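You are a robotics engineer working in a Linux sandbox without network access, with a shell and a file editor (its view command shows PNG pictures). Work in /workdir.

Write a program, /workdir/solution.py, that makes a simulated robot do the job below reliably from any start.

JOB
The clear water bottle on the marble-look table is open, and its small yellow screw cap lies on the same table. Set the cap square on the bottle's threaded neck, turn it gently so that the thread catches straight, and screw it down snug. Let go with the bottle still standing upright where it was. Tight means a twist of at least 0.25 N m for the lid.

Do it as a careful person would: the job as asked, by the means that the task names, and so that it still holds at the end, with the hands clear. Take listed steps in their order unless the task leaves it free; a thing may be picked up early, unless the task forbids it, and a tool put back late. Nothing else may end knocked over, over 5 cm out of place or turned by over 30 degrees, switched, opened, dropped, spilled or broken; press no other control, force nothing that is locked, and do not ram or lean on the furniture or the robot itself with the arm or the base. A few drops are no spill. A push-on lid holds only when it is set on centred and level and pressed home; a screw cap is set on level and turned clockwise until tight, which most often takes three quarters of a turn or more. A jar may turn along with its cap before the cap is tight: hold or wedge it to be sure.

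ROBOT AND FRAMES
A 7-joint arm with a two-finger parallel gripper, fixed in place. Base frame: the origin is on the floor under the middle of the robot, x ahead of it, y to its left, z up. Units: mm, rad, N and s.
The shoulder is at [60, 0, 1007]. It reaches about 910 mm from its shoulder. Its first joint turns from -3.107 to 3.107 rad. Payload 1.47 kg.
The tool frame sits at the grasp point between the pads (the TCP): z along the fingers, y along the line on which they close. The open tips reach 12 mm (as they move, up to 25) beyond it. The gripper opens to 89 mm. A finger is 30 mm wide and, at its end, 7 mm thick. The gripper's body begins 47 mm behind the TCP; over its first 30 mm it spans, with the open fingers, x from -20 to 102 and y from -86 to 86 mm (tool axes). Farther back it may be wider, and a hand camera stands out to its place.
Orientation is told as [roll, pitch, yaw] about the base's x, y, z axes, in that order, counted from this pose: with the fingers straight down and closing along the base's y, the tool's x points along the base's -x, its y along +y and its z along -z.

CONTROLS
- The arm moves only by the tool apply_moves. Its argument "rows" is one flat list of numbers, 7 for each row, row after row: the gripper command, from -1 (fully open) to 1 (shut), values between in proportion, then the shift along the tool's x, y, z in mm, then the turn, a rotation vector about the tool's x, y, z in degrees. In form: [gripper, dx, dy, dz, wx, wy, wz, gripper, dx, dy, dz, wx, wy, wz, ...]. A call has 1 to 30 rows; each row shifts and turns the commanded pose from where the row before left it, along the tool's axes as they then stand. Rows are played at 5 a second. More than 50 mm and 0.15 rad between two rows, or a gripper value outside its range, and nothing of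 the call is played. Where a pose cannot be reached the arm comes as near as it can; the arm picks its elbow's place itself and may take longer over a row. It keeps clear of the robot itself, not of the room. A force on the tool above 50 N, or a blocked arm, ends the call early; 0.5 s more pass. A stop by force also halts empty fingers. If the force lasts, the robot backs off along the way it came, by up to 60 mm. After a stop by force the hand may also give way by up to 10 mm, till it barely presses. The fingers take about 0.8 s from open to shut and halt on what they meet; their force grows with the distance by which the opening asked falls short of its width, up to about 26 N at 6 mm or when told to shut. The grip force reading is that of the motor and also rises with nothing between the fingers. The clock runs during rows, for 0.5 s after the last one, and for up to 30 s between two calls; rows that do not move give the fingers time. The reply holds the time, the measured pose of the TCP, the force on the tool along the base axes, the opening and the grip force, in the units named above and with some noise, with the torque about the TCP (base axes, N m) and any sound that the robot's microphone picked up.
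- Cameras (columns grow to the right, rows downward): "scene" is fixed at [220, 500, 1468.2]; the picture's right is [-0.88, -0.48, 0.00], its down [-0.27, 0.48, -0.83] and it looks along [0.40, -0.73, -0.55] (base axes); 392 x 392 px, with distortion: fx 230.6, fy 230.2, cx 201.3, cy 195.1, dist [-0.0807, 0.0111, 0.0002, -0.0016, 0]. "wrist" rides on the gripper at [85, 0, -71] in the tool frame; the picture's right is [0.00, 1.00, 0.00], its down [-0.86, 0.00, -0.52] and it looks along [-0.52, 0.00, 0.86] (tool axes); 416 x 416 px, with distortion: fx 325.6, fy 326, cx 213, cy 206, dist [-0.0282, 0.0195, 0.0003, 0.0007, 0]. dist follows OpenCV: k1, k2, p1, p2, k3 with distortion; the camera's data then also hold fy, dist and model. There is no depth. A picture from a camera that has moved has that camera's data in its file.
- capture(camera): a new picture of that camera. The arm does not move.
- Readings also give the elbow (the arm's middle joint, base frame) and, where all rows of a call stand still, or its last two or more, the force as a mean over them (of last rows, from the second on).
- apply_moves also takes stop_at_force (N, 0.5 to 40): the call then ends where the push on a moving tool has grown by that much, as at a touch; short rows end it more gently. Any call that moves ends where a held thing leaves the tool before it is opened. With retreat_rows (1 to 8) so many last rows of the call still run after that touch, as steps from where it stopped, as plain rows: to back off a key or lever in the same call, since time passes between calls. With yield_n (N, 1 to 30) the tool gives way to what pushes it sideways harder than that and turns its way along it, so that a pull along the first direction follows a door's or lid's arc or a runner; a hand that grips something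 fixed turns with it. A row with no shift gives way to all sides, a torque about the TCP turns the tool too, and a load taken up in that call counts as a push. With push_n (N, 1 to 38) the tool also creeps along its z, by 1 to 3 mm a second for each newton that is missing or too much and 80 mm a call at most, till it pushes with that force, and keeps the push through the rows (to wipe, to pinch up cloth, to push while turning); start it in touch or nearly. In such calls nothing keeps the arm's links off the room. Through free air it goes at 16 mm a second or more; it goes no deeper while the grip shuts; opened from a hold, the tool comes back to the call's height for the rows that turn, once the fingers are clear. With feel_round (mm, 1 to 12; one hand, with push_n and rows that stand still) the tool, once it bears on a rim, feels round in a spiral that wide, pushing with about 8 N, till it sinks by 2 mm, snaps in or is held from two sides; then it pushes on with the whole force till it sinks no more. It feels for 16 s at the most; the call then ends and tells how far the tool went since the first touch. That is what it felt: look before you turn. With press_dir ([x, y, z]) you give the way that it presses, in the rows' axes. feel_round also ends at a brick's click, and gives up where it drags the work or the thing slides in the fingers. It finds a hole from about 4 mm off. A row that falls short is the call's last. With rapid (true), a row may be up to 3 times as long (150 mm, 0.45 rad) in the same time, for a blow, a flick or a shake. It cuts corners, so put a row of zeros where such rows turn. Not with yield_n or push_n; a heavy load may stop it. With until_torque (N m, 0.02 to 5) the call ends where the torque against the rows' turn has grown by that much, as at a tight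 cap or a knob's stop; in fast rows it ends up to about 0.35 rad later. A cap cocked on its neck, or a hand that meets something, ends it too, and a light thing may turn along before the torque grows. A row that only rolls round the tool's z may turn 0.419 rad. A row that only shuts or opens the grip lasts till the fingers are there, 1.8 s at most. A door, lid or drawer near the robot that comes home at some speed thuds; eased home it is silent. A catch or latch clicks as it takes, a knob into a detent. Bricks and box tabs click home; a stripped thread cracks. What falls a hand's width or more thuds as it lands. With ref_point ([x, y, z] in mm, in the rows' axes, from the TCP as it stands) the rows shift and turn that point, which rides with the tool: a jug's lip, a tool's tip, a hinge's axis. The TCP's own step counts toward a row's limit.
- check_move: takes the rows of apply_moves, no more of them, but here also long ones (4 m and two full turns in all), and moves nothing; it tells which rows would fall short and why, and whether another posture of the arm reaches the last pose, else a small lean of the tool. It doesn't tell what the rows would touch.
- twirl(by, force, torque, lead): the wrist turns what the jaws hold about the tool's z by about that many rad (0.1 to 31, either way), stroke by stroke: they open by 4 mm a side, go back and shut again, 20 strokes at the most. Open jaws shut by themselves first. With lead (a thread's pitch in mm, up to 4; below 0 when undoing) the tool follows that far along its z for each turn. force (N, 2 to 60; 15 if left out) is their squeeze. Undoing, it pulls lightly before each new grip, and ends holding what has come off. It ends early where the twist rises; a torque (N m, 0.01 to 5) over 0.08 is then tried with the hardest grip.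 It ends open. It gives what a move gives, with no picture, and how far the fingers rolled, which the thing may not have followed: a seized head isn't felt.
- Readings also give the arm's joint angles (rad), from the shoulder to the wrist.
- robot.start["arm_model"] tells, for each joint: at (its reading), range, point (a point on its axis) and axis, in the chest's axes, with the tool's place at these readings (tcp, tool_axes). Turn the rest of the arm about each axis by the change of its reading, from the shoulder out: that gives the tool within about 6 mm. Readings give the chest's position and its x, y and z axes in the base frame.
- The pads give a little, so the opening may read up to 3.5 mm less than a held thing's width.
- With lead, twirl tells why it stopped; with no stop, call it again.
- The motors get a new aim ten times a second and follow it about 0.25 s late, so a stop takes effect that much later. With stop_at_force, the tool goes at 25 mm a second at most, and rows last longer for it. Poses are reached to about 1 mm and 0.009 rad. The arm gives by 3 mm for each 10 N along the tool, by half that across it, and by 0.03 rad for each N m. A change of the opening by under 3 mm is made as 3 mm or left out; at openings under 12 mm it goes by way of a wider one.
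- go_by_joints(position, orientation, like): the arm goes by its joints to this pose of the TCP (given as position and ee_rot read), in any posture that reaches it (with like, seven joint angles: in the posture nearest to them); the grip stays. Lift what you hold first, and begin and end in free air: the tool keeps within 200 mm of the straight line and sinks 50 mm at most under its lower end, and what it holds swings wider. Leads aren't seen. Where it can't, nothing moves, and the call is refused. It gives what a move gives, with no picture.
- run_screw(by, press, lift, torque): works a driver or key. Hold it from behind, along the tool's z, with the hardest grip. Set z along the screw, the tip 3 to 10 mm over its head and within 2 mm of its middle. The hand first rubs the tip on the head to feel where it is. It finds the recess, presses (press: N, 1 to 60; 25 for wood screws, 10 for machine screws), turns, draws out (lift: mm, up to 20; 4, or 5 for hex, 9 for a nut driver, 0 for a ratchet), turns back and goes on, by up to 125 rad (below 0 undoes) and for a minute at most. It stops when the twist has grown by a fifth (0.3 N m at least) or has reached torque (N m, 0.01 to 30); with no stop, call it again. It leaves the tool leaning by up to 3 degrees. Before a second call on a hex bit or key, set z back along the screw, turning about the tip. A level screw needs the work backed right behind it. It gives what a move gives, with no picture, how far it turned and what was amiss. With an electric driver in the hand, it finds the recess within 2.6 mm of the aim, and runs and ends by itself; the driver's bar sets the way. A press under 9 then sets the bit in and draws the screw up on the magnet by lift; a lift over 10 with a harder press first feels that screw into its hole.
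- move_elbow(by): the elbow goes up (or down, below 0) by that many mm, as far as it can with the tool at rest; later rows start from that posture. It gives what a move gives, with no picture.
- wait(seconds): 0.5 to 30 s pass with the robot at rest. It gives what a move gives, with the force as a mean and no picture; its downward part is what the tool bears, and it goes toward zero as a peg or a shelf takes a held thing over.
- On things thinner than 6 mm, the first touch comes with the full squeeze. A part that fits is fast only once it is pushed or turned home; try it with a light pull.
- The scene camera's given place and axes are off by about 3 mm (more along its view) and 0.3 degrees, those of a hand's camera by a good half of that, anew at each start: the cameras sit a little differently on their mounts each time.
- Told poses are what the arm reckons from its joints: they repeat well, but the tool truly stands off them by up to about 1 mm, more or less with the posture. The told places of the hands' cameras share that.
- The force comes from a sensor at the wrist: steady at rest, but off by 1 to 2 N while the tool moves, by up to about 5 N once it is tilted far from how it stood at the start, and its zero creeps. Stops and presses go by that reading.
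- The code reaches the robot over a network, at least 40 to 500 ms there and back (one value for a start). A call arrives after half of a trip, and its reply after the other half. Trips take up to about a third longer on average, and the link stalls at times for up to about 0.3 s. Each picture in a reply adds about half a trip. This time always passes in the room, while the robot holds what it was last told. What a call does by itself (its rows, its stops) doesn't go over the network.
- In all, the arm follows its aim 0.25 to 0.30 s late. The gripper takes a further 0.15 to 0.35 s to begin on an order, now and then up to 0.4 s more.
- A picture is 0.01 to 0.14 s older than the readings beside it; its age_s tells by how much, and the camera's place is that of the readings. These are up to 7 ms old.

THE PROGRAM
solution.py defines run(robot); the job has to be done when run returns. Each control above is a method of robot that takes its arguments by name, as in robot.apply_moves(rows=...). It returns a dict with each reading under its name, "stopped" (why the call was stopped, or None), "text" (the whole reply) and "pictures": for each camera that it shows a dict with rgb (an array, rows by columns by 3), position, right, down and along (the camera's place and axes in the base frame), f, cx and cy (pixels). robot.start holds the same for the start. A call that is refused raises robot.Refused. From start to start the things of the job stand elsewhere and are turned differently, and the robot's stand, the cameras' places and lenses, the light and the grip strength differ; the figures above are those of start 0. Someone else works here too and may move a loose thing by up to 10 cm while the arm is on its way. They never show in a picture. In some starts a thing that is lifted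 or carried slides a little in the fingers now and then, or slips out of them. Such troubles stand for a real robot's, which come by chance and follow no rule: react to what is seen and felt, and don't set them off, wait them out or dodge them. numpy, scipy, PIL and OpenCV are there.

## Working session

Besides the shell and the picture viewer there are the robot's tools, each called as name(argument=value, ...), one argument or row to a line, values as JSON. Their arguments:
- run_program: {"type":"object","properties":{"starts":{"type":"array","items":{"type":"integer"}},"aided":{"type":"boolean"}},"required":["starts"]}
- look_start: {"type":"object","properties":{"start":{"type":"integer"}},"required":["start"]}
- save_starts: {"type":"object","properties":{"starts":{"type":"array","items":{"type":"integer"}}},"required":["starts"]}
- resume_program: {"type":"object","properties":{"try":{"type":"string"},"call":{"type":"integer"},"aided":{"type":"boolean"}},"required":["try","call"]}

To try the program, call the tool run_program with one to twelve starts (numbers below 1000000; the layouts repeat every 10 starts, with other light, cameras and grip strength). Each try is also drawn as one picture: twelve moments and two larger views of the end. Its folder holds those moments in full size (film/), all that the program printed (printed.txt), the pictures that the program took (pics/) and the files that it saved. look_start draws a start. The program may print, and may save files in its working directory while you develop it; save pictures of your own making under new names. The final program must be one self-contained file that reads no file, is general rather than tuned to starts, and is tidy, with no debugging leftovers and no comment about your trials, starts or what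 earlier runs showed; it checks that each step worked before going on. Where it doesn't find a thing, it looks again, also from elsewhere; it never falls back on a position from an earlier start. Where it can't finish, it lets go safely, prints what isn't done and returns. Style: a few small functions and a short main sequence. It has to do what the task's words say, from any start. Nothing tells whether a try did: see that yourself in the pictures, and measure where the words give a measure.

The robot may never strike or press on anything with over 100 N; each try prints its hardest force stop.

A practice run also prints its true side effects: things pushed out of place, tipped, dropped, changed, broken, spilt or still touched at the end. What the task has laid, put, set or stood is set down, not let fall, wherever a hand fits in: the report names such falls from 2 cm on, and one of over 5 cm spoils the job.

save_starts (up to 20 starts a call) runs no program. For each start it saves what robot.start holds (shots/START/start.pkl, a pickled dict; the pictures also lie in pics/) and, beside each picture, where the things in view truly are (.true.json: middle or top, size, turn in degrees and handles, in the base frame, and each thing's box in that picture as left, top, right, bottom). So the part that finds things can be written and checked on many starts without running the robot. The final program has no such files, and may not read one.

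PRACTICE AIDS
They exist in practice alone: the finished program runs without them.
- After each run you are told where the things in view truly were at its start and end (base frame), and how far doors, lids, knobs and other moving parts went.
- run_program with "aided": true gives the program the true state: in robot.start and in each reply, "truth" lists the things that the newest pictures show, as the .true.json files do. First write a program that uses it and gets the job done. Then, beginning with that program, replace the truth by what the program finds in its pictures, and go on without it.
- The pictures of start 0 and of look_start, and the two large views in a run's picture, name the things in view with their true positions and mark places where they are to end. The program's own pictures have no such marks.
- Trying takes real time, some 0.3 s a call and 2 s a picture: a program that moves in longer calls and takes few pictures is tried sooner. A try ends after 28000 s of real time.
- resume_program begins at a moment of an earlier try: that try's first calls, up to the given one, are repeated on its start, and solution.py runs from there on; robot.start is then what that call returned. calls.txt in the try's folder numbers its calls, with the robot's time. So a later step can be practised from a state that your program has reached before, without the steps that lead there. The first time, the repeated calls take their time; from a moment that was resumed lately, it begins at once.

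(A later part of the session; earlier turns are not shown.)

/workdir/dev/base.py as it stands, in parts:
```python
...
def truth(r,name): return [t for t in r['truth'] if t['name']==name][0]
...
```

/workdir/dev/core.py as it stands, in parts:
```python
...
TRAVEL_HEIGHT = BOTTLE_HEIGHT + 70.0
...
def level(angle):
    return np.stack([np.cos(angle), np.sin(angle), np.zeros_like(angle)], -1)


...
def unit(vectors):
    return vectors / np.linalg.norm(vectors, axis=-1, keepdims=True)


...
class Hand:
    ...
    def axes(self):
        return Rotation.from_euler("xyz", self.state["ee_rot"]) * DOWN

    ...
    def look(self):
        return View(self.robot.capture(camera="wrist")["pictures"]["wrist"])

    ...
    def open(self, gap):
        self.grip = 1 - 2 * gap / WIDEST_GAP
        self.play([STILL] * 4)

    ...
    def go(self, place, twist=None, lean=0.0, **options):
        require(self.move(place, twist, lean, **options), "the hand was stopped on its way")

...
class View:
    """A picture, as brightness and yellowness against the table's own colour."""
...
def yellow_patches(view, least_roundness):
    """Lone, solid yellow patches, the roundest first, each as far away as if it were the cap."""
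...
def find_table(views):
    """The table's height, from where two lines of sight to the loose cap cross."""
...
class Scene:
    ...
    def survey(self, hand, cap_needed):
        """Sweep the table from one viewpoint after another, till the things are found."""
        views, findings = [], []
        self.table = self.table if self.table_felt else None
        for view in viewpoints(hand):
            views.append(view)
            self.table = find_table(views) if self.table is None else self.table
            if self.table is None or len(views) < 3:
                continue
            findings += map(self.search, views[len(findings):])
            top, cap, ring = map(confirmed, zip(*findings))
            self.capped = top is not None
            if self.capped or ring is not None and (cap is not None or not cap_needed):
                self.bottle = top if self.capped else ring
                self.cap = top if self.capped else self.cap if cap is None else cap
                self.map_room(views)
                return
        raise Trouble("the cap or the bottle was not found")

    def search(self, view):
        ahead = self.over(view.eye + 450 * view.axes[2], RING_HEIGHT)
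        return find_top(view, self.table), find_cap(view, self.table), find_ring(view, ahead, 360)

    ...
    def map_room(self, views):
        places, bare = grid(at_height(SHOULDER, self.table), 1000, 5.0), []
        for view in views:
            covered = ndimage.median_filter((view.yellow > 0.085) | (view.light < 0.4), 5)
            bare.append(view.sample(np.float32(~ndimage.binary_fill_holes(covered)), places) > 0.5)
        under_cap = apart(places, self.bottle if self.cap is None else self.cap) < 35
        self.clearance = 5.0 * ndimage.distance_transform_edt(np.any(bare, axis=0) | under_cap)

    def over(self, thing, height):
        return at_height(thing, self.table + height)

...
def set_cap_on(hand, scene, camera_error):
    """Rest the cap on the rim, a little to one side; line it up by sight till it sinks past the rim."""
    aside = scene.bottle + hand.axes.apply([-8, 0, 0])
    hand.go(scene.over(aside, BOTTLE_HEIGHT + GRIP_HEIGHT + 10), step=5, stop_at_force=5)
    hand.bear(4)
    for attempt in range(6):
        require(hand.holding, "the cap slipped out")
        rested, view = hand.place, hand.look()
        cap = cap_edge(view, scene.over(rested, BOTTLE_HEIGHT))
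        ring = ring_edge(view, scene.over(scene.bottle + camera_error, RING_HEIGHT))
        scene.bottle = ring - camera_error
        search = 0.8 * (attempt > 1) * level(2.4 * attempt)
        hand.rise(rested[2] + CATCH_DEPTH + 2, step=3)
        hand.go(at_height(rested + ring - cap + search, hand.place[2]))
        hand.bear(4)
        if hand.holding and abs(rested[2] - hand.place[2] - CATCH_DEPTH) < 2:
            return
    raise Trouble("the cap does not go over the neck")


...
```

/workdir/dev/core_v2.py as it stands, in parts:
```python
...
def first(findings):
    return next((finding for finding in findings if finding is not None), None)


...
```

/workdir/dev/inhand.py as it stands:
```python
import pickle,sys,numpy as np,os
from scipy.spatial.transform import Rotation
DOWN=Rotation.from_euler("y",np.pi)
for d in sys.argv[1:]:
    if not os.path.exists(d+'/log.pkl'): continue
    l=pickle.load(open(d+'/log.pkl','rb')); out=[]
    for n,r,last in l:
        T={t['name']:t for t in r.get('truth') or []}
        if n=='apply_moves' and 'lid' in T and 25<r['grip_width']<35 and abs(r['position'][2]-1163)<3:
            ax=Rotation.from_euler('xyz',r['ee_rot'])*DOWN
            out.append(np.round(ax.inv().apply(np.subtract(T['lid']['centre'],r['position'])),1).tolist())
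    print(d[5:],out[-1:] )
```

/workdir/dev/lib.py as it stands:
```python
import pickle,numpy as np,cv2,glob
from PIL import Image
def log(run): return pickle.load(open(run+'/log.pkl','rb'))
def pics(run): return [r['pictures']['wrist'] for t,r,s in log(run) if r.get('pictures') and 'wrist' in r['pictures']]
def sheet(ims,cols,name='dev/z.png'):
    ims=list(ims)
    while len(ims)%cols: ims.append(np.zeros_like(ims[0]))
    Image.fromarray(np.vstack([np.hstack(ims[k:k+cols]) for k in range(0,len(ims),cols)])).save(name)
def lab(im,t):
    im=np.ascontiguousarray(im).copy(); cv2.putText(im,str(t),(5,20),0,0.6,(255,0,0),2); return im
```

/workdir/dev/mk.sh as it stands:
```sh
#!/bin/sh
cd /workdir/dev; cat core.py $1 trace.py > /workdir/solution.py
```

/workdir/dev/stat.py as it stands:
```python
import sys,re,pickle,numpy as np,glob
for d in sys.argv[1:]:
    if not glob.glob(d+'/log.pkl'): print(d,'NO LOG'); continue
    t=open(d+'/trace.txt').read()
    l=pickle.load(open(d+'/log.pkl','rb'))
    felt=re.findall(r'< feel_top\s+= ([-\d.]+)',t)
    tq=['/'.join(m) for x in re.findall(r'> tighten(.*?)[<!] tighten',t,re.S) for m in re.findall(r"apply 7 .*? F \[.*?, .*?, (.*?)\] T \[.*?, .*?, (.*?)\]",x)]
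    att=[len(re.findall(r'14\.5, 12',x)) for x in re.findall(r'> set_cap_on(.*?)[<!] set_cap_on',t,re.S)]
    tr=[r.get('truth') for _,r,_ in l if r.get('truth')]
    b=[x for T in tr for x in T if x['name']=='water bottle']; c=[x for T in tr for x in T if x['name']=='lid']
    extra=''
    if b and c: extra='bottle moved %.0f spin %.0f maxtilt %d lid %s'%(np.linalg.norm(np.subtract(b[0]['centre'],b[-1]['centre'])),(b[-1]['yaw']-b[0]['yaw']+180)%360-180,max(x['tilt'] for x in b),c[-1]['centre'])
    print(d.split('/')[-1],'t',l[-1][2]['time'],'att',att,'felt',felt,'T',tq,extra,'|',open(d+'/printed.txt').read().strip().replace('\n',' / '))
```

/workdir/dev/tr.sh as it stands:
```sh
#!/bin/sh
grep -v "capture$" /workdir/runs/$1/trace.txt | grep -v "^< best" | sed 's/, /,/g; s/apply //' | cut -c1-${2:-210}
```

```bash
cd /workdir; for s in 67 71; do grep find_table runs/042_start$s/trace.txt | tail -1; dev/tr.sh 042_start$s 170 | sed -n '/> take_cap/,/< take_cap/p' | sed 's/ j7 [^ ]*//'; echo ------; done; grep -h "find_table.*= [0-9]" runs/04[02]*/trace.txt | awk '{print $NF}' | sort -g | tr '\n' ' '
```

```text
< find_table ((., ., .)) = 890.282
> take_cap (.,.)
  22 12  t 54.9 [600.4,175.0,1172.5] [-0.005,0.037,-2.829] F [-0.4,0.5,0.4] T [-0.07,-0.06,-0.01] w 70.4 0.1 
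< find_cap (.,890.282) = [604.05,178.37,890.28]
< cap_facing (.,[604.05,178.37,890.28]) = [0.0,0.0,1.0]
> grasp_cap (.,.,[0.0,0.0,1.0],-0.6)
  24 7  t 57.4 [604.2,178.6,1172.8] [-0.023,0.037,2.857] F [0.0,0.1,0.4] T [-0.03,-0.01,-0.01] w 70.1 0.1 
  25 4  t 59.3 [604.2,178.6,1172.8] [-0.023,0.037,2.859] F [0.2,0.2,0.6] T [-0.05,0.02,-0.01] w 55.2 0.1 
  26 10 {'stop_at_force': 6} t 66.7 [604.3,178.7,1010.9] [-0.002,0.004,2.86] F [-0.3,0.0,0.0] T [-0.01,-0.04,0.0] w 55.2 0.1 
< find_cap (.,890.282) = [604.44,177.12,890.28]
  28 5 {'stop_at_force': 6} t 70.4 [604.0,177.1,949.2] [0.0,0.002,2.853] F [0.0,0.3,0.1] T [-0.06,-0.02,0.01] w 55.2 0.1 
< find_cap (.,890.282) = [606.41,176.62,890.28]
  30 6 {'stop_at_force': 5} t 72.6 [606.0,176.6,926.8] [-0.001,-0.009,2.854] F [-0.1,0.2,0.1] T [-0.04,-0.03,-0.01] w 55.2 0.0 
  31 29 {'stop_at_force': 3} t 78.0 [606.7,176.2,902.4] [0.002,0.0,2.854] F [-0.7,0.5,0.8] T [-0.08,-0.08,-0.01] w 55.2 0.1 stopped in row 23: the force on the t
  32 3  t 79.3 [606.6,176.0,906.6] [0.0,0.0,2.854] F [-0.2,-0.1,-0.3] T [0.0,-0.03,-0.01] w 55.2 0.0 
  33 4  t 81.3 [606.6,176.0,906.5] [0.0,0.0,2.854] F [0.0,0.0,-0.1] T [-0.01,0.01,-0.01] w 38.4 0.1 
  34 4  t 83.2 [606.6,176.0,906.6] [0.0,0.0,2.854] F [-0.1,-0.3,-0.1] T [0.03,-0.01,-0.01] w 31.3 27.9 
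        truth [('water',[470.0,346.0,986.0],-85.0,0),('lid',[601.0,177.0,887.0],-45.0,0)]
< grasp_cap  = None
< take_cap  = None
------
< find_table ((., ., .)) = 892.545
> take_cap (.,.)
  22 12  t 53.4 [666.7,175.3,1175.3] [0.002,0.231,-2.852] F [0.0,0.2,0.2] T [-0.03,0.01,-0.01] w 70.1 0.1 
< find_cap (.,892.545) = [673.82,176.59,892.54]
< cap_facing (.,[673.82,176.59,892.54]) = [0.0,0.0,1.0]
> grasp_cap (.,.,[0.0,0.0,1.0],-0.5)
  24 6  t 55.4 [673.7,176.8,1175.9] [-0.133,0.23,2.902] F [-0.3,0.1,0.1] T [-0.02,-0.04,-0.02] w 70.1 0.0 
  25 4  t 57.5 [673.7,176.9,1175.7] [-0.133,0.23,2.904] F [-0.3,0.0,0.3] T [-0.01,-0.03,-0.01] w 54.9 0.1 
  26 10 {'stop_at_force': 6} t 64.9 [673.8,175.6,1012.4] [0.005,-0.002,2.918] F [0.0,0.1,0.1] T [-0.02,0.0,0.01] w 54.9 0.1 
< find_cap (.,892.545) = [676.29,174.76,892.54]
  28 4 {'stop_at_force': 6} t 68.3 [675.8,174.5,952.6] [-0.002,0.002,2.918] F [-0.1,0.0,0.2] T [0.0,-0.02,0.01] w 54.9 0.2 
< find_cap (.,892.545) = [678.62,174.4,892.54]
  30 6 {'stop_at_force': 5} t 70.4 [679.1,174.3,928.6] [0.0,0.002,2.91] F [-0.3,-0.1,0.3] T [0.01,-0.05,0.0] w 54.9 0.1 
  31 29 {'stop_at_force': 3} t 76.1 [678.7,175.2,902.2] [0.0,0.0,2.91] F [-0.4,0.0,1.2] T [-0.02,-0.01,0.0] w 54.9 0.4 stopped in row 26: the force on the tool c
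  32 3  t 77.4 [679.1,175.1,906.7] [-0.002,0.002,2.91] F [-0.2,-0.1,0.0] T [0.01,-0.03,0.0] w 54.9 0.0 
  33 4  t 79.5 [679.1,175.1,906.7] [-0.002,0.002,2.91] F [-0.2,-0.2,0.1] T [0.02,-0.02,0.0] w 38.1 0.0 
  34 4  t 81.5 [679.1,175.1,906.7] [-0.002,0.002,2.91] F [-0.1,0.1,0.1] T [-0.01,-0.02,0.0] w 31.3 25.1 
        truth [('water',[507.0,298.0,986.0],-16.0,0),('lid',[672.0,177.0,887.0],-45.0,0)]
< grasp_cap  = None
< take_cap  = None
------
875.104 876.559 877.295 877.719 878.297 878.422 879.584 879.887 879.91 880.044 880.254 880.65 880.673 880.787 881.21 881.352 882.049 884.573 885.768 886.183 887.728 888.584 890.282 892.545 
```

```bash
cd /workdir; cat dev/v7.py; ls runs | awk -F_ '{print $1}' | uniq -c | tr '\n' ';'
```

```text
from lib import *
import core
from core import *
import os,sys,time
from multiprocessing import Pool
def job(d):
    if not os.path.exists(d+'/log.pkl'): return ''
    l=log(d); out=[]
    surveys=[]; cur=[]; truth={}
    for i,(tag,r,s) in enumerate(l):
        for t in r.get('truth') or []: truth[t['name']]=t
        if tag=='capture' and l[i-1][0]=='go_by_joints': cur.append(r['pictures']['wrist'])
        elif tag=='apply_moves' and cur: surveys.append((cur,dict(truth))); cur=[]
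    if cur: surveys.append((cur,dict(truth)))
    for k,(ps,tr) in enumerate(surveys[:4]):
        used=[0]
        def vp(hand):
            for p in ps:
                used[0]+=1; yield View(p)
        core.viewpoints=vp
        sc=Scene()
        if k: sc.table,sc.table_felt=880.3,True
        try:
            sc.survey(None,True)
            e=lambda p,n: '%.0f'%apart(p,np.array(tr[n]['centre'])) if n in tr else '?'
            out.append('[%d/%d tab %.1f cap %s bot %s %s]'%(used[0],len(ps),sc.table-880,e(sc.cap,'lid'),e(sc.bottle,'water bottle'),'C' if sc.capped else '') )
        except Trouble as t: out.append('[FAIL %d tab %s lid %s]'%(len(ps),sc.table,tr.get('lid',{}).get('centre')))
    return d[8:]+' '+' '.join(out)
if __name__=='__main__':
    ds=sorted(sum([glob.glob('../runs/'+p+'_*') for p in sys.argv[1:]],[]))
    for o in Pool(4).imap(job,ds): print(o)
      1 002;      1 003;      1 004;      1 005;      1 006;      1 007;      1 008;      1 009;      1 010;      1 011;      1 012;      1 013;      1 014;      1 015;      1 016;      1 017;     12 018;      3 019;      1 020;      6 021;      1 022;      1 023;      1 024;      1 025;      1 026;      1 027;     10 028;     12 029;      1 030;      1 031;      1 032;     12 033;      1 034;     12 035;      1 036;      1 037;      1 038;      1 039;     12 040;      1 041;     12 042;
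```

```bash
cd /workdir/dev; cat > v9.py <<'EOF'
from lib import *
import core
from core import *
import os,sys
from multiprocessing import Pool
def job(d):
    if not os.path.exists(d+'/log.pkl'): return ''
    l=log(d); cur=[]; truth={}; nxt=None
    for i,(tag,r,s) in enumerate(l):
        for t in r.get('truth') or []: truth.setdefault(t['name'],t)
    for i,(tag,r,s) in enumerate(l):
        if tag=='capture' and l[i-1][0]=='go_by_joints': cur.append(r['pictures']['wrist'])
        elif tag=='capture' and cur: nxt=r['pictures']['wrist']; break
    if 'lid' not in truth: return ''
    lid=np.array(truth['lid']['centre'],float); lid[2]=886.5
    out=[]
    vs=[View(p) for p in cur]
    for v in vs:
        ps=yellow_patches(v,0.7)
        if ps:
            p=max(ps,key=lambda p:p.ray@unit(lid-v.eye))
            e=(v.axes@(p.ray-unit(lid-v.eye)))[:2]*325
            out.append('(%.1f %.1f | px %d %d  d%.2f)'%(*e,*(v.middle+325*(v.axes@p.ray)[:2]/(v.axes@p.ray)[2]),p.distance/np.linalg.norm(lid-v.eye)))
        else: out.append('-')
    t=find_table(vs); t2=find_table([View(nxt)]+vs)
    return d[8:]+' '+' '.join(out)+' tab %s near %s'%tuple('%.1f'%(x-880) if x else x for x in (t,t2))
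if __name__=='__main__':
    ds=sorted(sum([glob.glob('../runs/'+p+'_*') for p in sys.argv[1:]],[]))
    for o in Pool(4).imap(job,ds): print(o)
EOF
python v9.py 035 040 042
```

```text
035_start40 (-107.8 -98.8 | px 294 199  d0.27) (0.8 -0.9 | px 349 248  d1.09) (0.7 -1.2 | px 236 217  d1.08) tab -0.9 near 3.4
035_start41 (-99.5 -94.7 | px 323 189  d0.27) (-0.8 -0.3 | px 370 226  d1.12) (-0.8 0.2 | px 248 188  d1.15) tab -1.6 near -1.6
035_start42 (-106.7 -100.8 | px 296 197  d0.27) (1.2 -1.9 | px 350 247  d1.11) (0.4 -2.1 | px 238 215  d1.14) (0.4 -1.6 | px 125 227  d1.14) (0.9 -1.0 | px 17 284  d1.13) - - (-108.8 -119.9 | px 305 42  d0.28) tab 2.9 near 4.5
035_start43 (-106.0 -99.7 | px 308 158  d0.28) (-0.1 -1.6 | px 344 198  d1.08) (-0.8 -0.9 | px 216 174  d1.12) tab 3.0 near 3.7
035_start44 (-112.9 -100.5 | px 287 151  d0.29) (-0.2 -0.2 | px 317 199  d1.12) (-0.1 0.3 | px 194 183  d1.11) tab -1.1 near 0.6
035_start45 (-105.7 -97.9 | px 308 159  d0.28) (0.1 0.1 | px 343 200  d1.12) (-0.5 -0.3 | px 217 174  d1.11) tab 4.6 near 4.6
035_start46 (-114.1 -101.6 | px 280 170  d0.29) (0.4 0.3 | px 320 224  d1.11) (0.7 0.9 | px 206 205  d1.07) tab 0.1 near 0.4
035_start47 (-107.7 -100.1 | px 294 200  d0.27) (-0.4 -1.4 | px 350 247  d1.12) (-0.7 -0.8 | px 236 217  d1.15) tab -1.1 near -1.1
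035_start48 (-100.7 -95.7 | px 316 207  d0.27) (-0.8 -2.2 | px 375 247  d1.12) (-1.7 -1.9 | px 257 207  d1.11) tab -0.3 near -0.3
035_start49 (-108.0 -99.4 | px 294 198  d0.27) (0.2 -0.7 | px 348 248  d1.11) (-0.2 -0.7 | px 236 216  d1.10) tab 1.5 near 1.9
035_start50 (-105.9 -96.2 | px 297 204  d0.27) (2.0 2.0 | px 353 253  d1.12) (1.4 2.1 | px 238 220  d1.14) tab 14.8 near 6.3
035_start51 (-0.8 -1.2 | px 369 224  d1.11) (-1.7 -1.1 | px 248 187  d1.11) tab 2.6 near 2.6
040_start45 (-105.7 -97.9 | px 308 159  d0.28) (0.0 0.1 | px 343 200  d1.11) (0.4 -0.4 | px 217 175  d1.10) tab -3.4 near -3.4
040_start47 (-108.3 -99.7 | px 293 199  d0.27) (-0.3 -1.2 | px 349 248  d1.12) (-0.8 -0.9 | px 237 216  d1.16) tab -0.1 near -0.1
040_start52 (-107.1 -98.6 | px 295 199  d0.27) (1.1 0.2 | px 349 249  d1.15) (1.3 -0.1 | px 238 217  d1.14) tab 0.3 near 2.5
040_start53 (-105.8 -98.4 | px 309 159  d0.28) (-0.1 -0.6 | px 344 200  d1.12) (-1.2 -0.2 | px 216 175  d1.13) tab 7.7 near 3.3
040_start54 - (-1.0 -0.0 | px 318 199  d1.12) (-1.3 -0.4 | px 193 183  d1.10) tab 0.7 near -2.2
040_start55 (-105.9 -99.0 | px 309 157  d0.28) (-0.0 -1.0 | px 342 199  d1.14) (-0.4 -0.8 | px 217 174  d1.16) tab 1.4 near 1.4
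040_start56 (-115.2 -101.3 | px 279 171  d0.29) (-0.8 1.3 | px 319 225  d1.09) (-1.3 1.4 | px 202 205  d1.11) tab 6.2 near -2.3
040_start57 (-109.2 -97.9 | px 293 201  d0.27) (-1.2 0.8 | px 348 249  d1.13) (-1.3 0.3 | px 236 217  d1.16) tab 0.7 near 0.7
040_start58 (-99.6 -94.8 | px 317 208  d0.27) (-0.2 -0.8 | px 375 249  d1.13) (-0.6 -0.8 | px 259 207  d1.11) tab 1.2 near 1.2
040_start59 (-109.8 -97.7 | px 292 200  d0.28) (-1.1 0.1 | px 346 249  d1.12) (-1.0 0.5 | px 235 218  d1.12) tab -1.6 near 0.6
040_start60 - (-1.2 -1.2 | px 348 247  d1.11) (-2.0 -1.2 | px 233 216  d1.12) tab 0.8 near 0.1
040_start61 (-101.8 -94.3 | px 322 188  d0.27) (-3.0 0.2 | px 367 224  d1.13) (-3.0 0.9 | px 247 187  d1.15) tab -4.9 near -4.9
042_start62 (-107.6 -99.2 | px 295 197  d0.28) (0.9 -0.5 | px 350 250  d1.10) (0.9 -1.3 | px 238 216  d1.15) tab -1.7 near 1.4
042_start63 - (-0.2 -0.7 | px 343 198  d1.05) (-1.5 -0.5 | px 215 175  d1.05) tab 8.6 near 3.0
042_start64 (-112.3 -101.2 | px 287 149  d0.29) (0.4 -0.8 | px 319 199  d1.08) (0.2 -1.4 | px 194 183  d1.11) tab -0.1 near 1.5
042_start65 (-106.5 -99.3 | px 308 158  d0.28) (-1.3 -0.9 | px 342 199  d1.14) (-1.5 -0.9 | px 216 176  d1.15) tab -2.3 near -2.3
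042_start66 (-115.2 -100.5 | px 278 172  d0.29) (-0.9 0.8 | px 318 225  d1.11) (-0.8 0.2 | px 202 205  d1.11) tab -0.4 near -0.0
042_start67 (-106.8 -99.4 | px 295 199  d0.27) (2.1 -0.2 | px 352 248  d1.09) (1.0 -1.2 | px 239 216  d1.11) tab 10.3 near 10.3
042_start68 (-99.6 -94.4 | px 318 210  d0.27) (-0.4 -1.0 | px 374 248  d1.12) (-0.4 -0.3 | px 259 208  d1.12) tab -2.7 near -2.7
042_start69 (-109.0 -98.4 | px 292 201  d0.27) (-0.8 0.4 | px 348 249  d1.11) (-1.4 0.5 | px 236 217  d1.11) tab 4.6 near 0.7
042_start70 (-0.7 -0.7 | px 348 248  d1.11) (-1.1 -0.9 | px 236 216  d1.15) tab 0.0 near 0.4
042_start71 (-97.1 -94.4 | px 327 189  d0.27) (1.5 1.0 | px 372 225  d1.11) (0.7 0.6 | px 249 187  d1.11) tab 12.5 near 12.5
042_start72 (-108.0 -98.8 | px 293 200  d0.27) (0.0 -0.9 | px 350 248  d1.06) (-0.5 -0.7 | px 235 217  d1.10) tab 2.0 near 2.4
042_start73 - (0.3 0.9 | px 346 201  d1.15) (-0.0 0.9 | px 217 176  d1.16) tab 5.8 near 2.5
```

```bash
cd /workdir; cat > dev/moved.py <<'EOF'
import pickle,sys,numpy as np,os
for d in sys.argv[1:]:
    if not os.path.exists(d+'/log.pkl'): continue
    l=pickle.load(open(d+'/log.pkl','rb')); prev={}; out=[]; first={}
    for i,(n,r,last) in enumerate(l):
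        for t in r.get('truth') or []:
            if t['name'] in('lid','water bottle','small parcel'):
                c=np.array(t['centre']); first.setdefault(t['name'],t['centre'][:2])
                if t['name'] in prev and np.linalg.norm(c-prev[t['name']])>8 and np.linalg.norm(c[:2]-np.array(last['position'][:2]))>60: out.append((i,t['name'],prev[t['name']].tolist(),c.tolist()))
                prev[t['name']]=c
    print(d[5:],first.get('lid'),out)
EOF
python dev/moved.py runs/02[89]_* runs/03[35]_* runs/04[02]_* | cut -c1-200
```

```text
028_start0 [601.0, 177.0] []
028_start1 [672.0, 177.0] []
028_start2 [601.0, 177.0] []
028_start3 [672.0, 248.0] []
028_start4 [636.0, 283.0] []
028_start5 [672.0, 248.0] []
028_start6 [601.0, 248.0] []
028_start7 [601.0, 177.0] []
028_start8 [636.0, 142.0] []
028_start9 [601.0, 177.0] []
029_start20 [601.0, 177.0] []
029_start21 [672.0, 177.0] []
029_start22 [601.0, 177.0] []
029_start23 [672.0, 248.0] []
029_start24 [636.0, 283.0] []
029_start25 [672.0, 248.0] [(16, 'water bottle', [574.0, 494.0, 997.0], [554.0, 468.0, 988.0]), (17, 'water bottle', [554.0, 468.0, 988.0], [560.0, 473.0, 986.0])]
029_start26 [601.0, 248.0] []
029_start27 [601.0, 177.0] []
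029_start28 [636.0, 142.0] []
029_start30 [601.0, 177.0] []
029_start31 [672.0, 177.0] []
033_start25 [672.0, 248.0] []
033_start29 [601.0, 177.0] []
033_start31 [672.0, 177.0] []
033_start32 [601.0, 177.0] []
033_start33 [672.0, 248.0] []
033_start34 [636.0, 283.0] []
033_start35 [672.0, 247.0] []
033_start36 [601.0, 248.0] []
033_start37 [601.0, 177.0] []
033_start38 [636.0, 141.0] []
033_start39 [601.0, 177.0] []
033_start4 [636.0, 283.0] []
035_start40 [601.0, 177.0] []
035_start41 [672.0, 177.0] []
035_start42 [601.0, 177.0] []
035_start43 [672.0, 248.0] []
035_start44 [636.0, 283.0] []
035_start45 [672.0, 248.0] []
035_start46 [601.0, 248.0] []
035_start47 [601.0, 177.0] []
035_start48 [636.0, 142.0] []
035_start49 [601.0, 177.0] []
035_start50 [601.0, 177.0] []
035_start51 [672.0, 177.0] []
040_start45 [672.0, 248.0] []
040_start47 [601.0, 177.0] []
040_start52 [601.0, 177.0] []
040_start53 [672.0, 248.0] []
040_start54 [636.0, 283.0] []
040_start55 [672.0, 248.0] []
040_start56 [601.0, 248.0] []
040_start57 [601.0, 177.0] []
040_start58 [636.0, 142.0] []
040_start59 [601.0, 177.0] []
040_start60 [601.0, 177.0] []
040_start61 [672.0, 177.0] []
042_start62 [601.0, 177.0] []
042_start63 [672.0, 248.0] []
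042_start64 [636.0, 283.0] []
042_start65 [672.0, 248.0] []
042_start66 [601.0, 248.0] []
042_start67 [601.0, 177.0] []
042_start68 [636.0, 141.0] []
042_start69 [601.0, 177.0] []
042_start70 [601.0, 177.0] []
042_start71 [672.0, 177.0] []
042_start72 [601.0, 177.0] []
042_start73 [672.0, 248.0] []
```

```bash
cd /workdir; python - <<'EOF'
s=open('dev/core.py').read()
old="""                self.cap = top if self.capped else self.cap if cap is None else cap
                self.map_room(views)
"""
new="""                self.cap = top if self.capped else self.cap if cap is None else cap
                if cap is not None and not self.table_felt:
                    self.refine_table(hand, views)
                self.map_room(views)
"""
assert old in s; s=s.replace(old,new)
old="""    def search(self, view):
"""
new='''    def refine_table(self, hand, views):
        """A look at the cap from straight above crosses the slanting ones at a better angle."""
        hand.go(self.over(self.cap, TRAVEL_HEIGHT), 0)
        self.table = find_table([hand.look(), *views])

    def search(self, view):
'''
s=s.replace(old,new)
s=s.replace("    for attempt in range(6):\n","    for attempt in range(10):\n")
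s=s.replace("search = 0.8 * (attempt > 1) * level(2.4 * attempt)","spiral = 0.6 * np.sqrt(max(attempt - 1, 0)) * level(2.4 * attempt)").replace("ring - cap + search","ring - cap + spiral")
open('dev/core.py','w').write(s)
EOF
cp dev/core.py dev/core_v6.py; dev/mk.sh
```

```text
(no output)
```

run_program(
  starts=[74,75,76,77,78,79,80,81,82,83,84,85],
  aided=true,
)

```text
start 74: the program ran to its end; ended at 152 s after 79 calls; force stops 0; side effects: none; picture: runs/043_start74/film.png
truly, at the start (base frame, mm): water bottle middle [481.0, 366.0, 986.0], turned -135.0 degrees
truly, at the end (base frame, mm): water bottle middle [481.0, 367.0, 986.0], turned -139.0 degrees; lid middle [481.0, 367.0, 1090.0], turned -104.0 degrees

start 75: the program ran to its end; ended at 236 s after 114 calls; force stops 0; side effects: none; picture: runs/043_start75/film.png
truly, at the start (base frame, mm): water bottle middle [575.0, 494.0, 986.0], turned -155.0 degrees
truly, at the end (base frame, mm): water bottle middle [576.0, 497.0, 986.0], turned -162.0 degrees

start 76: the program ran to its end; ended at 178 s after 83 calls; force stops 0; side effects: none; picture: runs/043_start76/film.png
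truly, at the start (base frame, mm): water bottle middle [339.0, 410.0, 986.0], turned 165.0 degrees; lid middle [601.0, 248.0, 886.0], turned -45.0 degrees
truly, at the end (base frame, mm): water bottle middle [341.0, 410.0, 986.0], turned 154.0 degrees; lid middle [341.0, 410.0, 1090.0], turned -94.0 degrees

start 77: the program ran to its end; ended at 247 s after 115 calls; force stops 0; side effects: none; picture: runs/043_start77/film.png
truly, at the start (base frame, mm): water bottle middle [559.0, 482.0, 986.0], turned -80.0 degrees; lid middle [601.0, 177.0, 886.0], turned -45.0 degrees; white backing paper middle [435.0, 504.0, 884.0], its own corners [[362.0, 509.0, 885.0], [430.0, 433.0, 897.0], [508.0, 499.0, 890.0], [440.0, 577.0, 884.0]], 100% lying open; fragile sticker middle [435.0, 504.0, 884.0], its own corners [[365.0, 509.0, 885.0], [430.0, 436.0, 897.0], [505.0, 500.0, 889.0], [440.0, 575.0, 883.0]], 100% lying open; fragile sticker middle [425.0, 521.0, 883.0], its own corners [[355.0, 531.0, 886.0], [416.0, 452.0, 888.0], [495.0, 512.0, 886.0], [434.0, 591.0, 885.0]], 100% lying open; white backing paper middle [433.0, 540.0, 883.0], its own corners [[363.0, 563.0, 885.0], [410.0, 471.0, 884.0], [502.0, 518.0, 886.0], [455.0, 610.0, 888.0]], 100% lying open; fragile sticker middle [433.0, 540.0, 883.0], its own corners [[365.0, 562.0, 885.0], [411.0, 473.0, 884.0], [500.0, 519.0, 886.0], [454.0, 607.0, 888.0]], 100% lying open
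truly, at the end (base frame, mm): water bottle middle [562.0, 482.0, 986.0], turned -95.0 degrees

start 78: the program ran to its end; ended at 231 s after 115 calls; force stops 0; side effects: none; picture: runs/043_start78/film.png
truly, at the start (base frame, mm): water bottle middle [515.0, 374.0, 986.0], turned 60.0 degrees
truly, at the end (base frame, mm): water bottle middle [515.0, 375.0, 986.0], turned 47.0 degrees; lid middle [515.0, 375.0, 1090.0], turned -112.0 degrees

start 79: the program ran to its end; ended at 160 s after 80 calls; force stops 0; side effects: none; picture: runs/043_start79/film.png
truly, at the start (base frame, mm): water bottle middle [336.0, 221.0, 986.0], turned 118.0 degrees
truly, at the end (base frame, mm): water bottle middle [338.0, 220.0, 986.0], turned 107.0 degrees; lid middle [338.0, 220.0, 1090.0], turned -109.0 degrees

start 80: the program ran to its end; ended at 152 s after 81 calls; force stops 0; side effects: none; picture: runs/043_start80/film.png
truly, at the start (base frame, mm): water bottle middle [469.0, 229.0, 986.0], turned -107.0 degrees
truly, at the end (base frame, mm): water bottle middle [470.0, 229.0, 986.0], turned -120.0 degrees; lid middle [470.0, 229.0, 1090.0], turned -115.0 degrees

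start 81: the program ran to its end; ended at 279 s after 116 calls; force stops 0; side effects: none; picture: runs/043_start81/film.png
truly, at the start (base frame, mm): water bottle middle [662.0, 392.0, 986.0], turned -17.0 degrees
truly, at the end (base frame, mm): water bottle middle [662.0, 392.0, 986.0], turned -30.0 degrees

start 82: the program ran to its end; ended at 153 s after 84 calls; force stops 0; side effects: none; picture: runs/043_start82/film.png
truly, at the start (base frame, mm): water bottle middle [401.0, 223.0, 986.0], turned -176.0 degrees
truly, at the end (base frame, mm): water bottle middle [400.0, 225.0, 986.0], turned 170.0 degrees; lid middle [400.0, 225.0, 1090.0], turned -114.0 degrees

start 83: the program ran to its end; ended at 149 s after 83 calls; force stops 0; side effects: none; picture: runs/043_start83/film.png
truly, at the start (base frame, mm): water bottle middle [542.0, 268.0, 986.0], turned 168.0 degrees
truly, at the end (base frame, mm): water bottle middle [542.0, 268.0, 986.0], turned 164.0 degrees; lid middle [542.0, 268.0, 1090.0], turned -106.0 degrees

start 84: the program ran to its end; ended at 751 s after 319 calls; force stops 0; side effects: none; picture: runs/043_start84/film.png
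truly, at the start (base frame, mm): water bottle middle [481.0, 366.0, 986.0], turned -135.0 degrees; lid middle [636.0, 283.0, 886.0], turned -45.0 degrees
truly, at the end (base frame, mm): water bottle middle [482.0, 369.0, 986.0], turned -152.0 degrees; lid middle [482.0, 369.0, 1090.0], turned -129.0 degrees
Trouble: the hand was stopped on its way
Trouble: the cap does not come to lie the right way up
Trouble: the cap slipped out

start 85: the program ran to its end; ended at 244 s after 114 calls; force stops 0; side effects: none; picture: runs/043_start85/film.png
truly, at the start (base frame, mm): water bottle middle [575.0, 494.0, 986.0], turned -155.0 degrees
truly, at the end (base frame, mm): water bottle middle [575.0, 493.0, 986.0], turned -166.0 degrees
```

```bash
cd /workdir; python dev/stat.py runs/043_*; python dev/inhand.py runs/043_*; for s in runs/043_*; do grep "find_table.*= [0-9]" $s/trace.txt | awk '{printf "%s ", $NF}'; echo; done
```

```text
043_start74 t 151.4 att [1] felt ['7.3', '10.3'] T ['41.1/0.27', '41.2/0.35'] bottle moved 1 spin -4 maxtilt 0 lid [481.0, 367.0, 1090.0] | 
043_start75 t 235.9 att [1] felt ['7.2', '9.9'] T ['41.6/0.22', '41.8/0.31'] bottle moved 3 spin -7 maxtilt 0 lid [576.0, 497.0, 1090.0] | 
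043_start76 t 177.4 att [1] felt ['6.0', '8.9'] T ['40.6/0.23', '41.6/0.26', '42.3/0.29', '41.8/0.31'] bottle moved 2 spin -11 maxtilt 0 lid [341.0, 410.0, 1090.0] | 
043_start77 t 247.1 att [1] felt ['7.3', '9.8'] T ['41.5/0.28', '41.8/0.29', '42.0/0.3'] bottle moved 3 spin -15 maxtilt 1 lid [562.0, 482.0, 1090.0] | 
043_start78 t 230.4 att [1] felt ['7.3', '10.1'] T ['41.0/0.21', '40.9/0.33'] bottle moved 1 spin -13 maxtilt 1 lid [515.0, 375.0, 1090.0] | 
043_start79 t 159.2 att [1] felt ['7.5', '9.9'] T ['41.4/0.25', '42.6/0.34'] bottle moved 2 spin -11 maxtilt 1 lid [338.0, 220.0, 1090.0] | 
043_start80 t 151.8 att [1] felt ['7.5', '10.3'] T ['40.8/0.24', '41.9/0.34'] bottle moved 1 spin -13 maxtilt 0 lid [470.0, 229.0, 1090.0] | 
043_start81 t 278.1 att [1] felt ['7.0', '9.6'] T ['41.6/0.25', '40.4/0.34'] bottle moved 0 spin -13 maxtilt 0 lid [662.0, 392.0, 1090.0] | 
043_start82 t 152.8 att [1] felt ['7.5', '10.4'] T ['41.7/0.23', '41.6/0.29', '41.2/0.33'] bottle moved 2 spin -14 maxtilt 1 lid [400.0, 225.0, 1090.0] | 
043_start83 t 149.3 att [1] felt ['7.0', '10.0'] T ['41.7/0.24', '41.1/0.29', '41.1/0.32'] bottle moved 0 spin -4 maxtilt 0 lid [542.0, 268.0, 1090.0] | 
043_start84 t 751.0 att [1] felt ['7.3', '9.8'] T ['40.4/0.22', '40.9/0.29', '41.3/0.34'] bottle moved 3 spin -17 maxtilt 2 lid [482.0, 369.0, 1090.0] | Trouble: the hand was stopped on its way / Trouble: the cap does not come to lie the right way up / Trouble: the cap slipped out
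043_start85 t 243.2 att [1] felt ['7.1', '9.8'] T ['41.4/0.18', '41.7/0.32'] bottle moved 1 spin -11 maxtilt 1 lid [575.0, 493.0, 1090.0] | 
043_start74 [[-0.5, -0.4, 20.6]]
043_start75 [[-1.0, 0.5, 19.1]]
043_start76 [[0.7, 1.4, 15.3]]
043_start77 [[-1.4, -0.7, 20.4]]
043_start78 [[-1.7, -0.7, 20.5]]
043_start79 [[-3.0, -1.1, 20.4]]
043_start80 [[-2.4, 0.8, 20.3]]
043_start81 [[-4.0, -0.5, 17.4]]
043_start82 [[-1.1, -0.7, 20.5]]
043_start83 [[-0.0, -0.3, 20.5]]
043_start84 [[1.4, -0.4, 17.7]]
043_start85 [[-0.7, -0.6, 19.2]]
883.291 880.439 
879.27 881.658 
876.741 875.333 
882.451 884.724 
887.387 883.014 
872.542 883.555 
883.084 880.205 
879.039 880.003 
883.79 880.609 
892.572 880.832 
883.25 883.194 
881.288 881.056 
```

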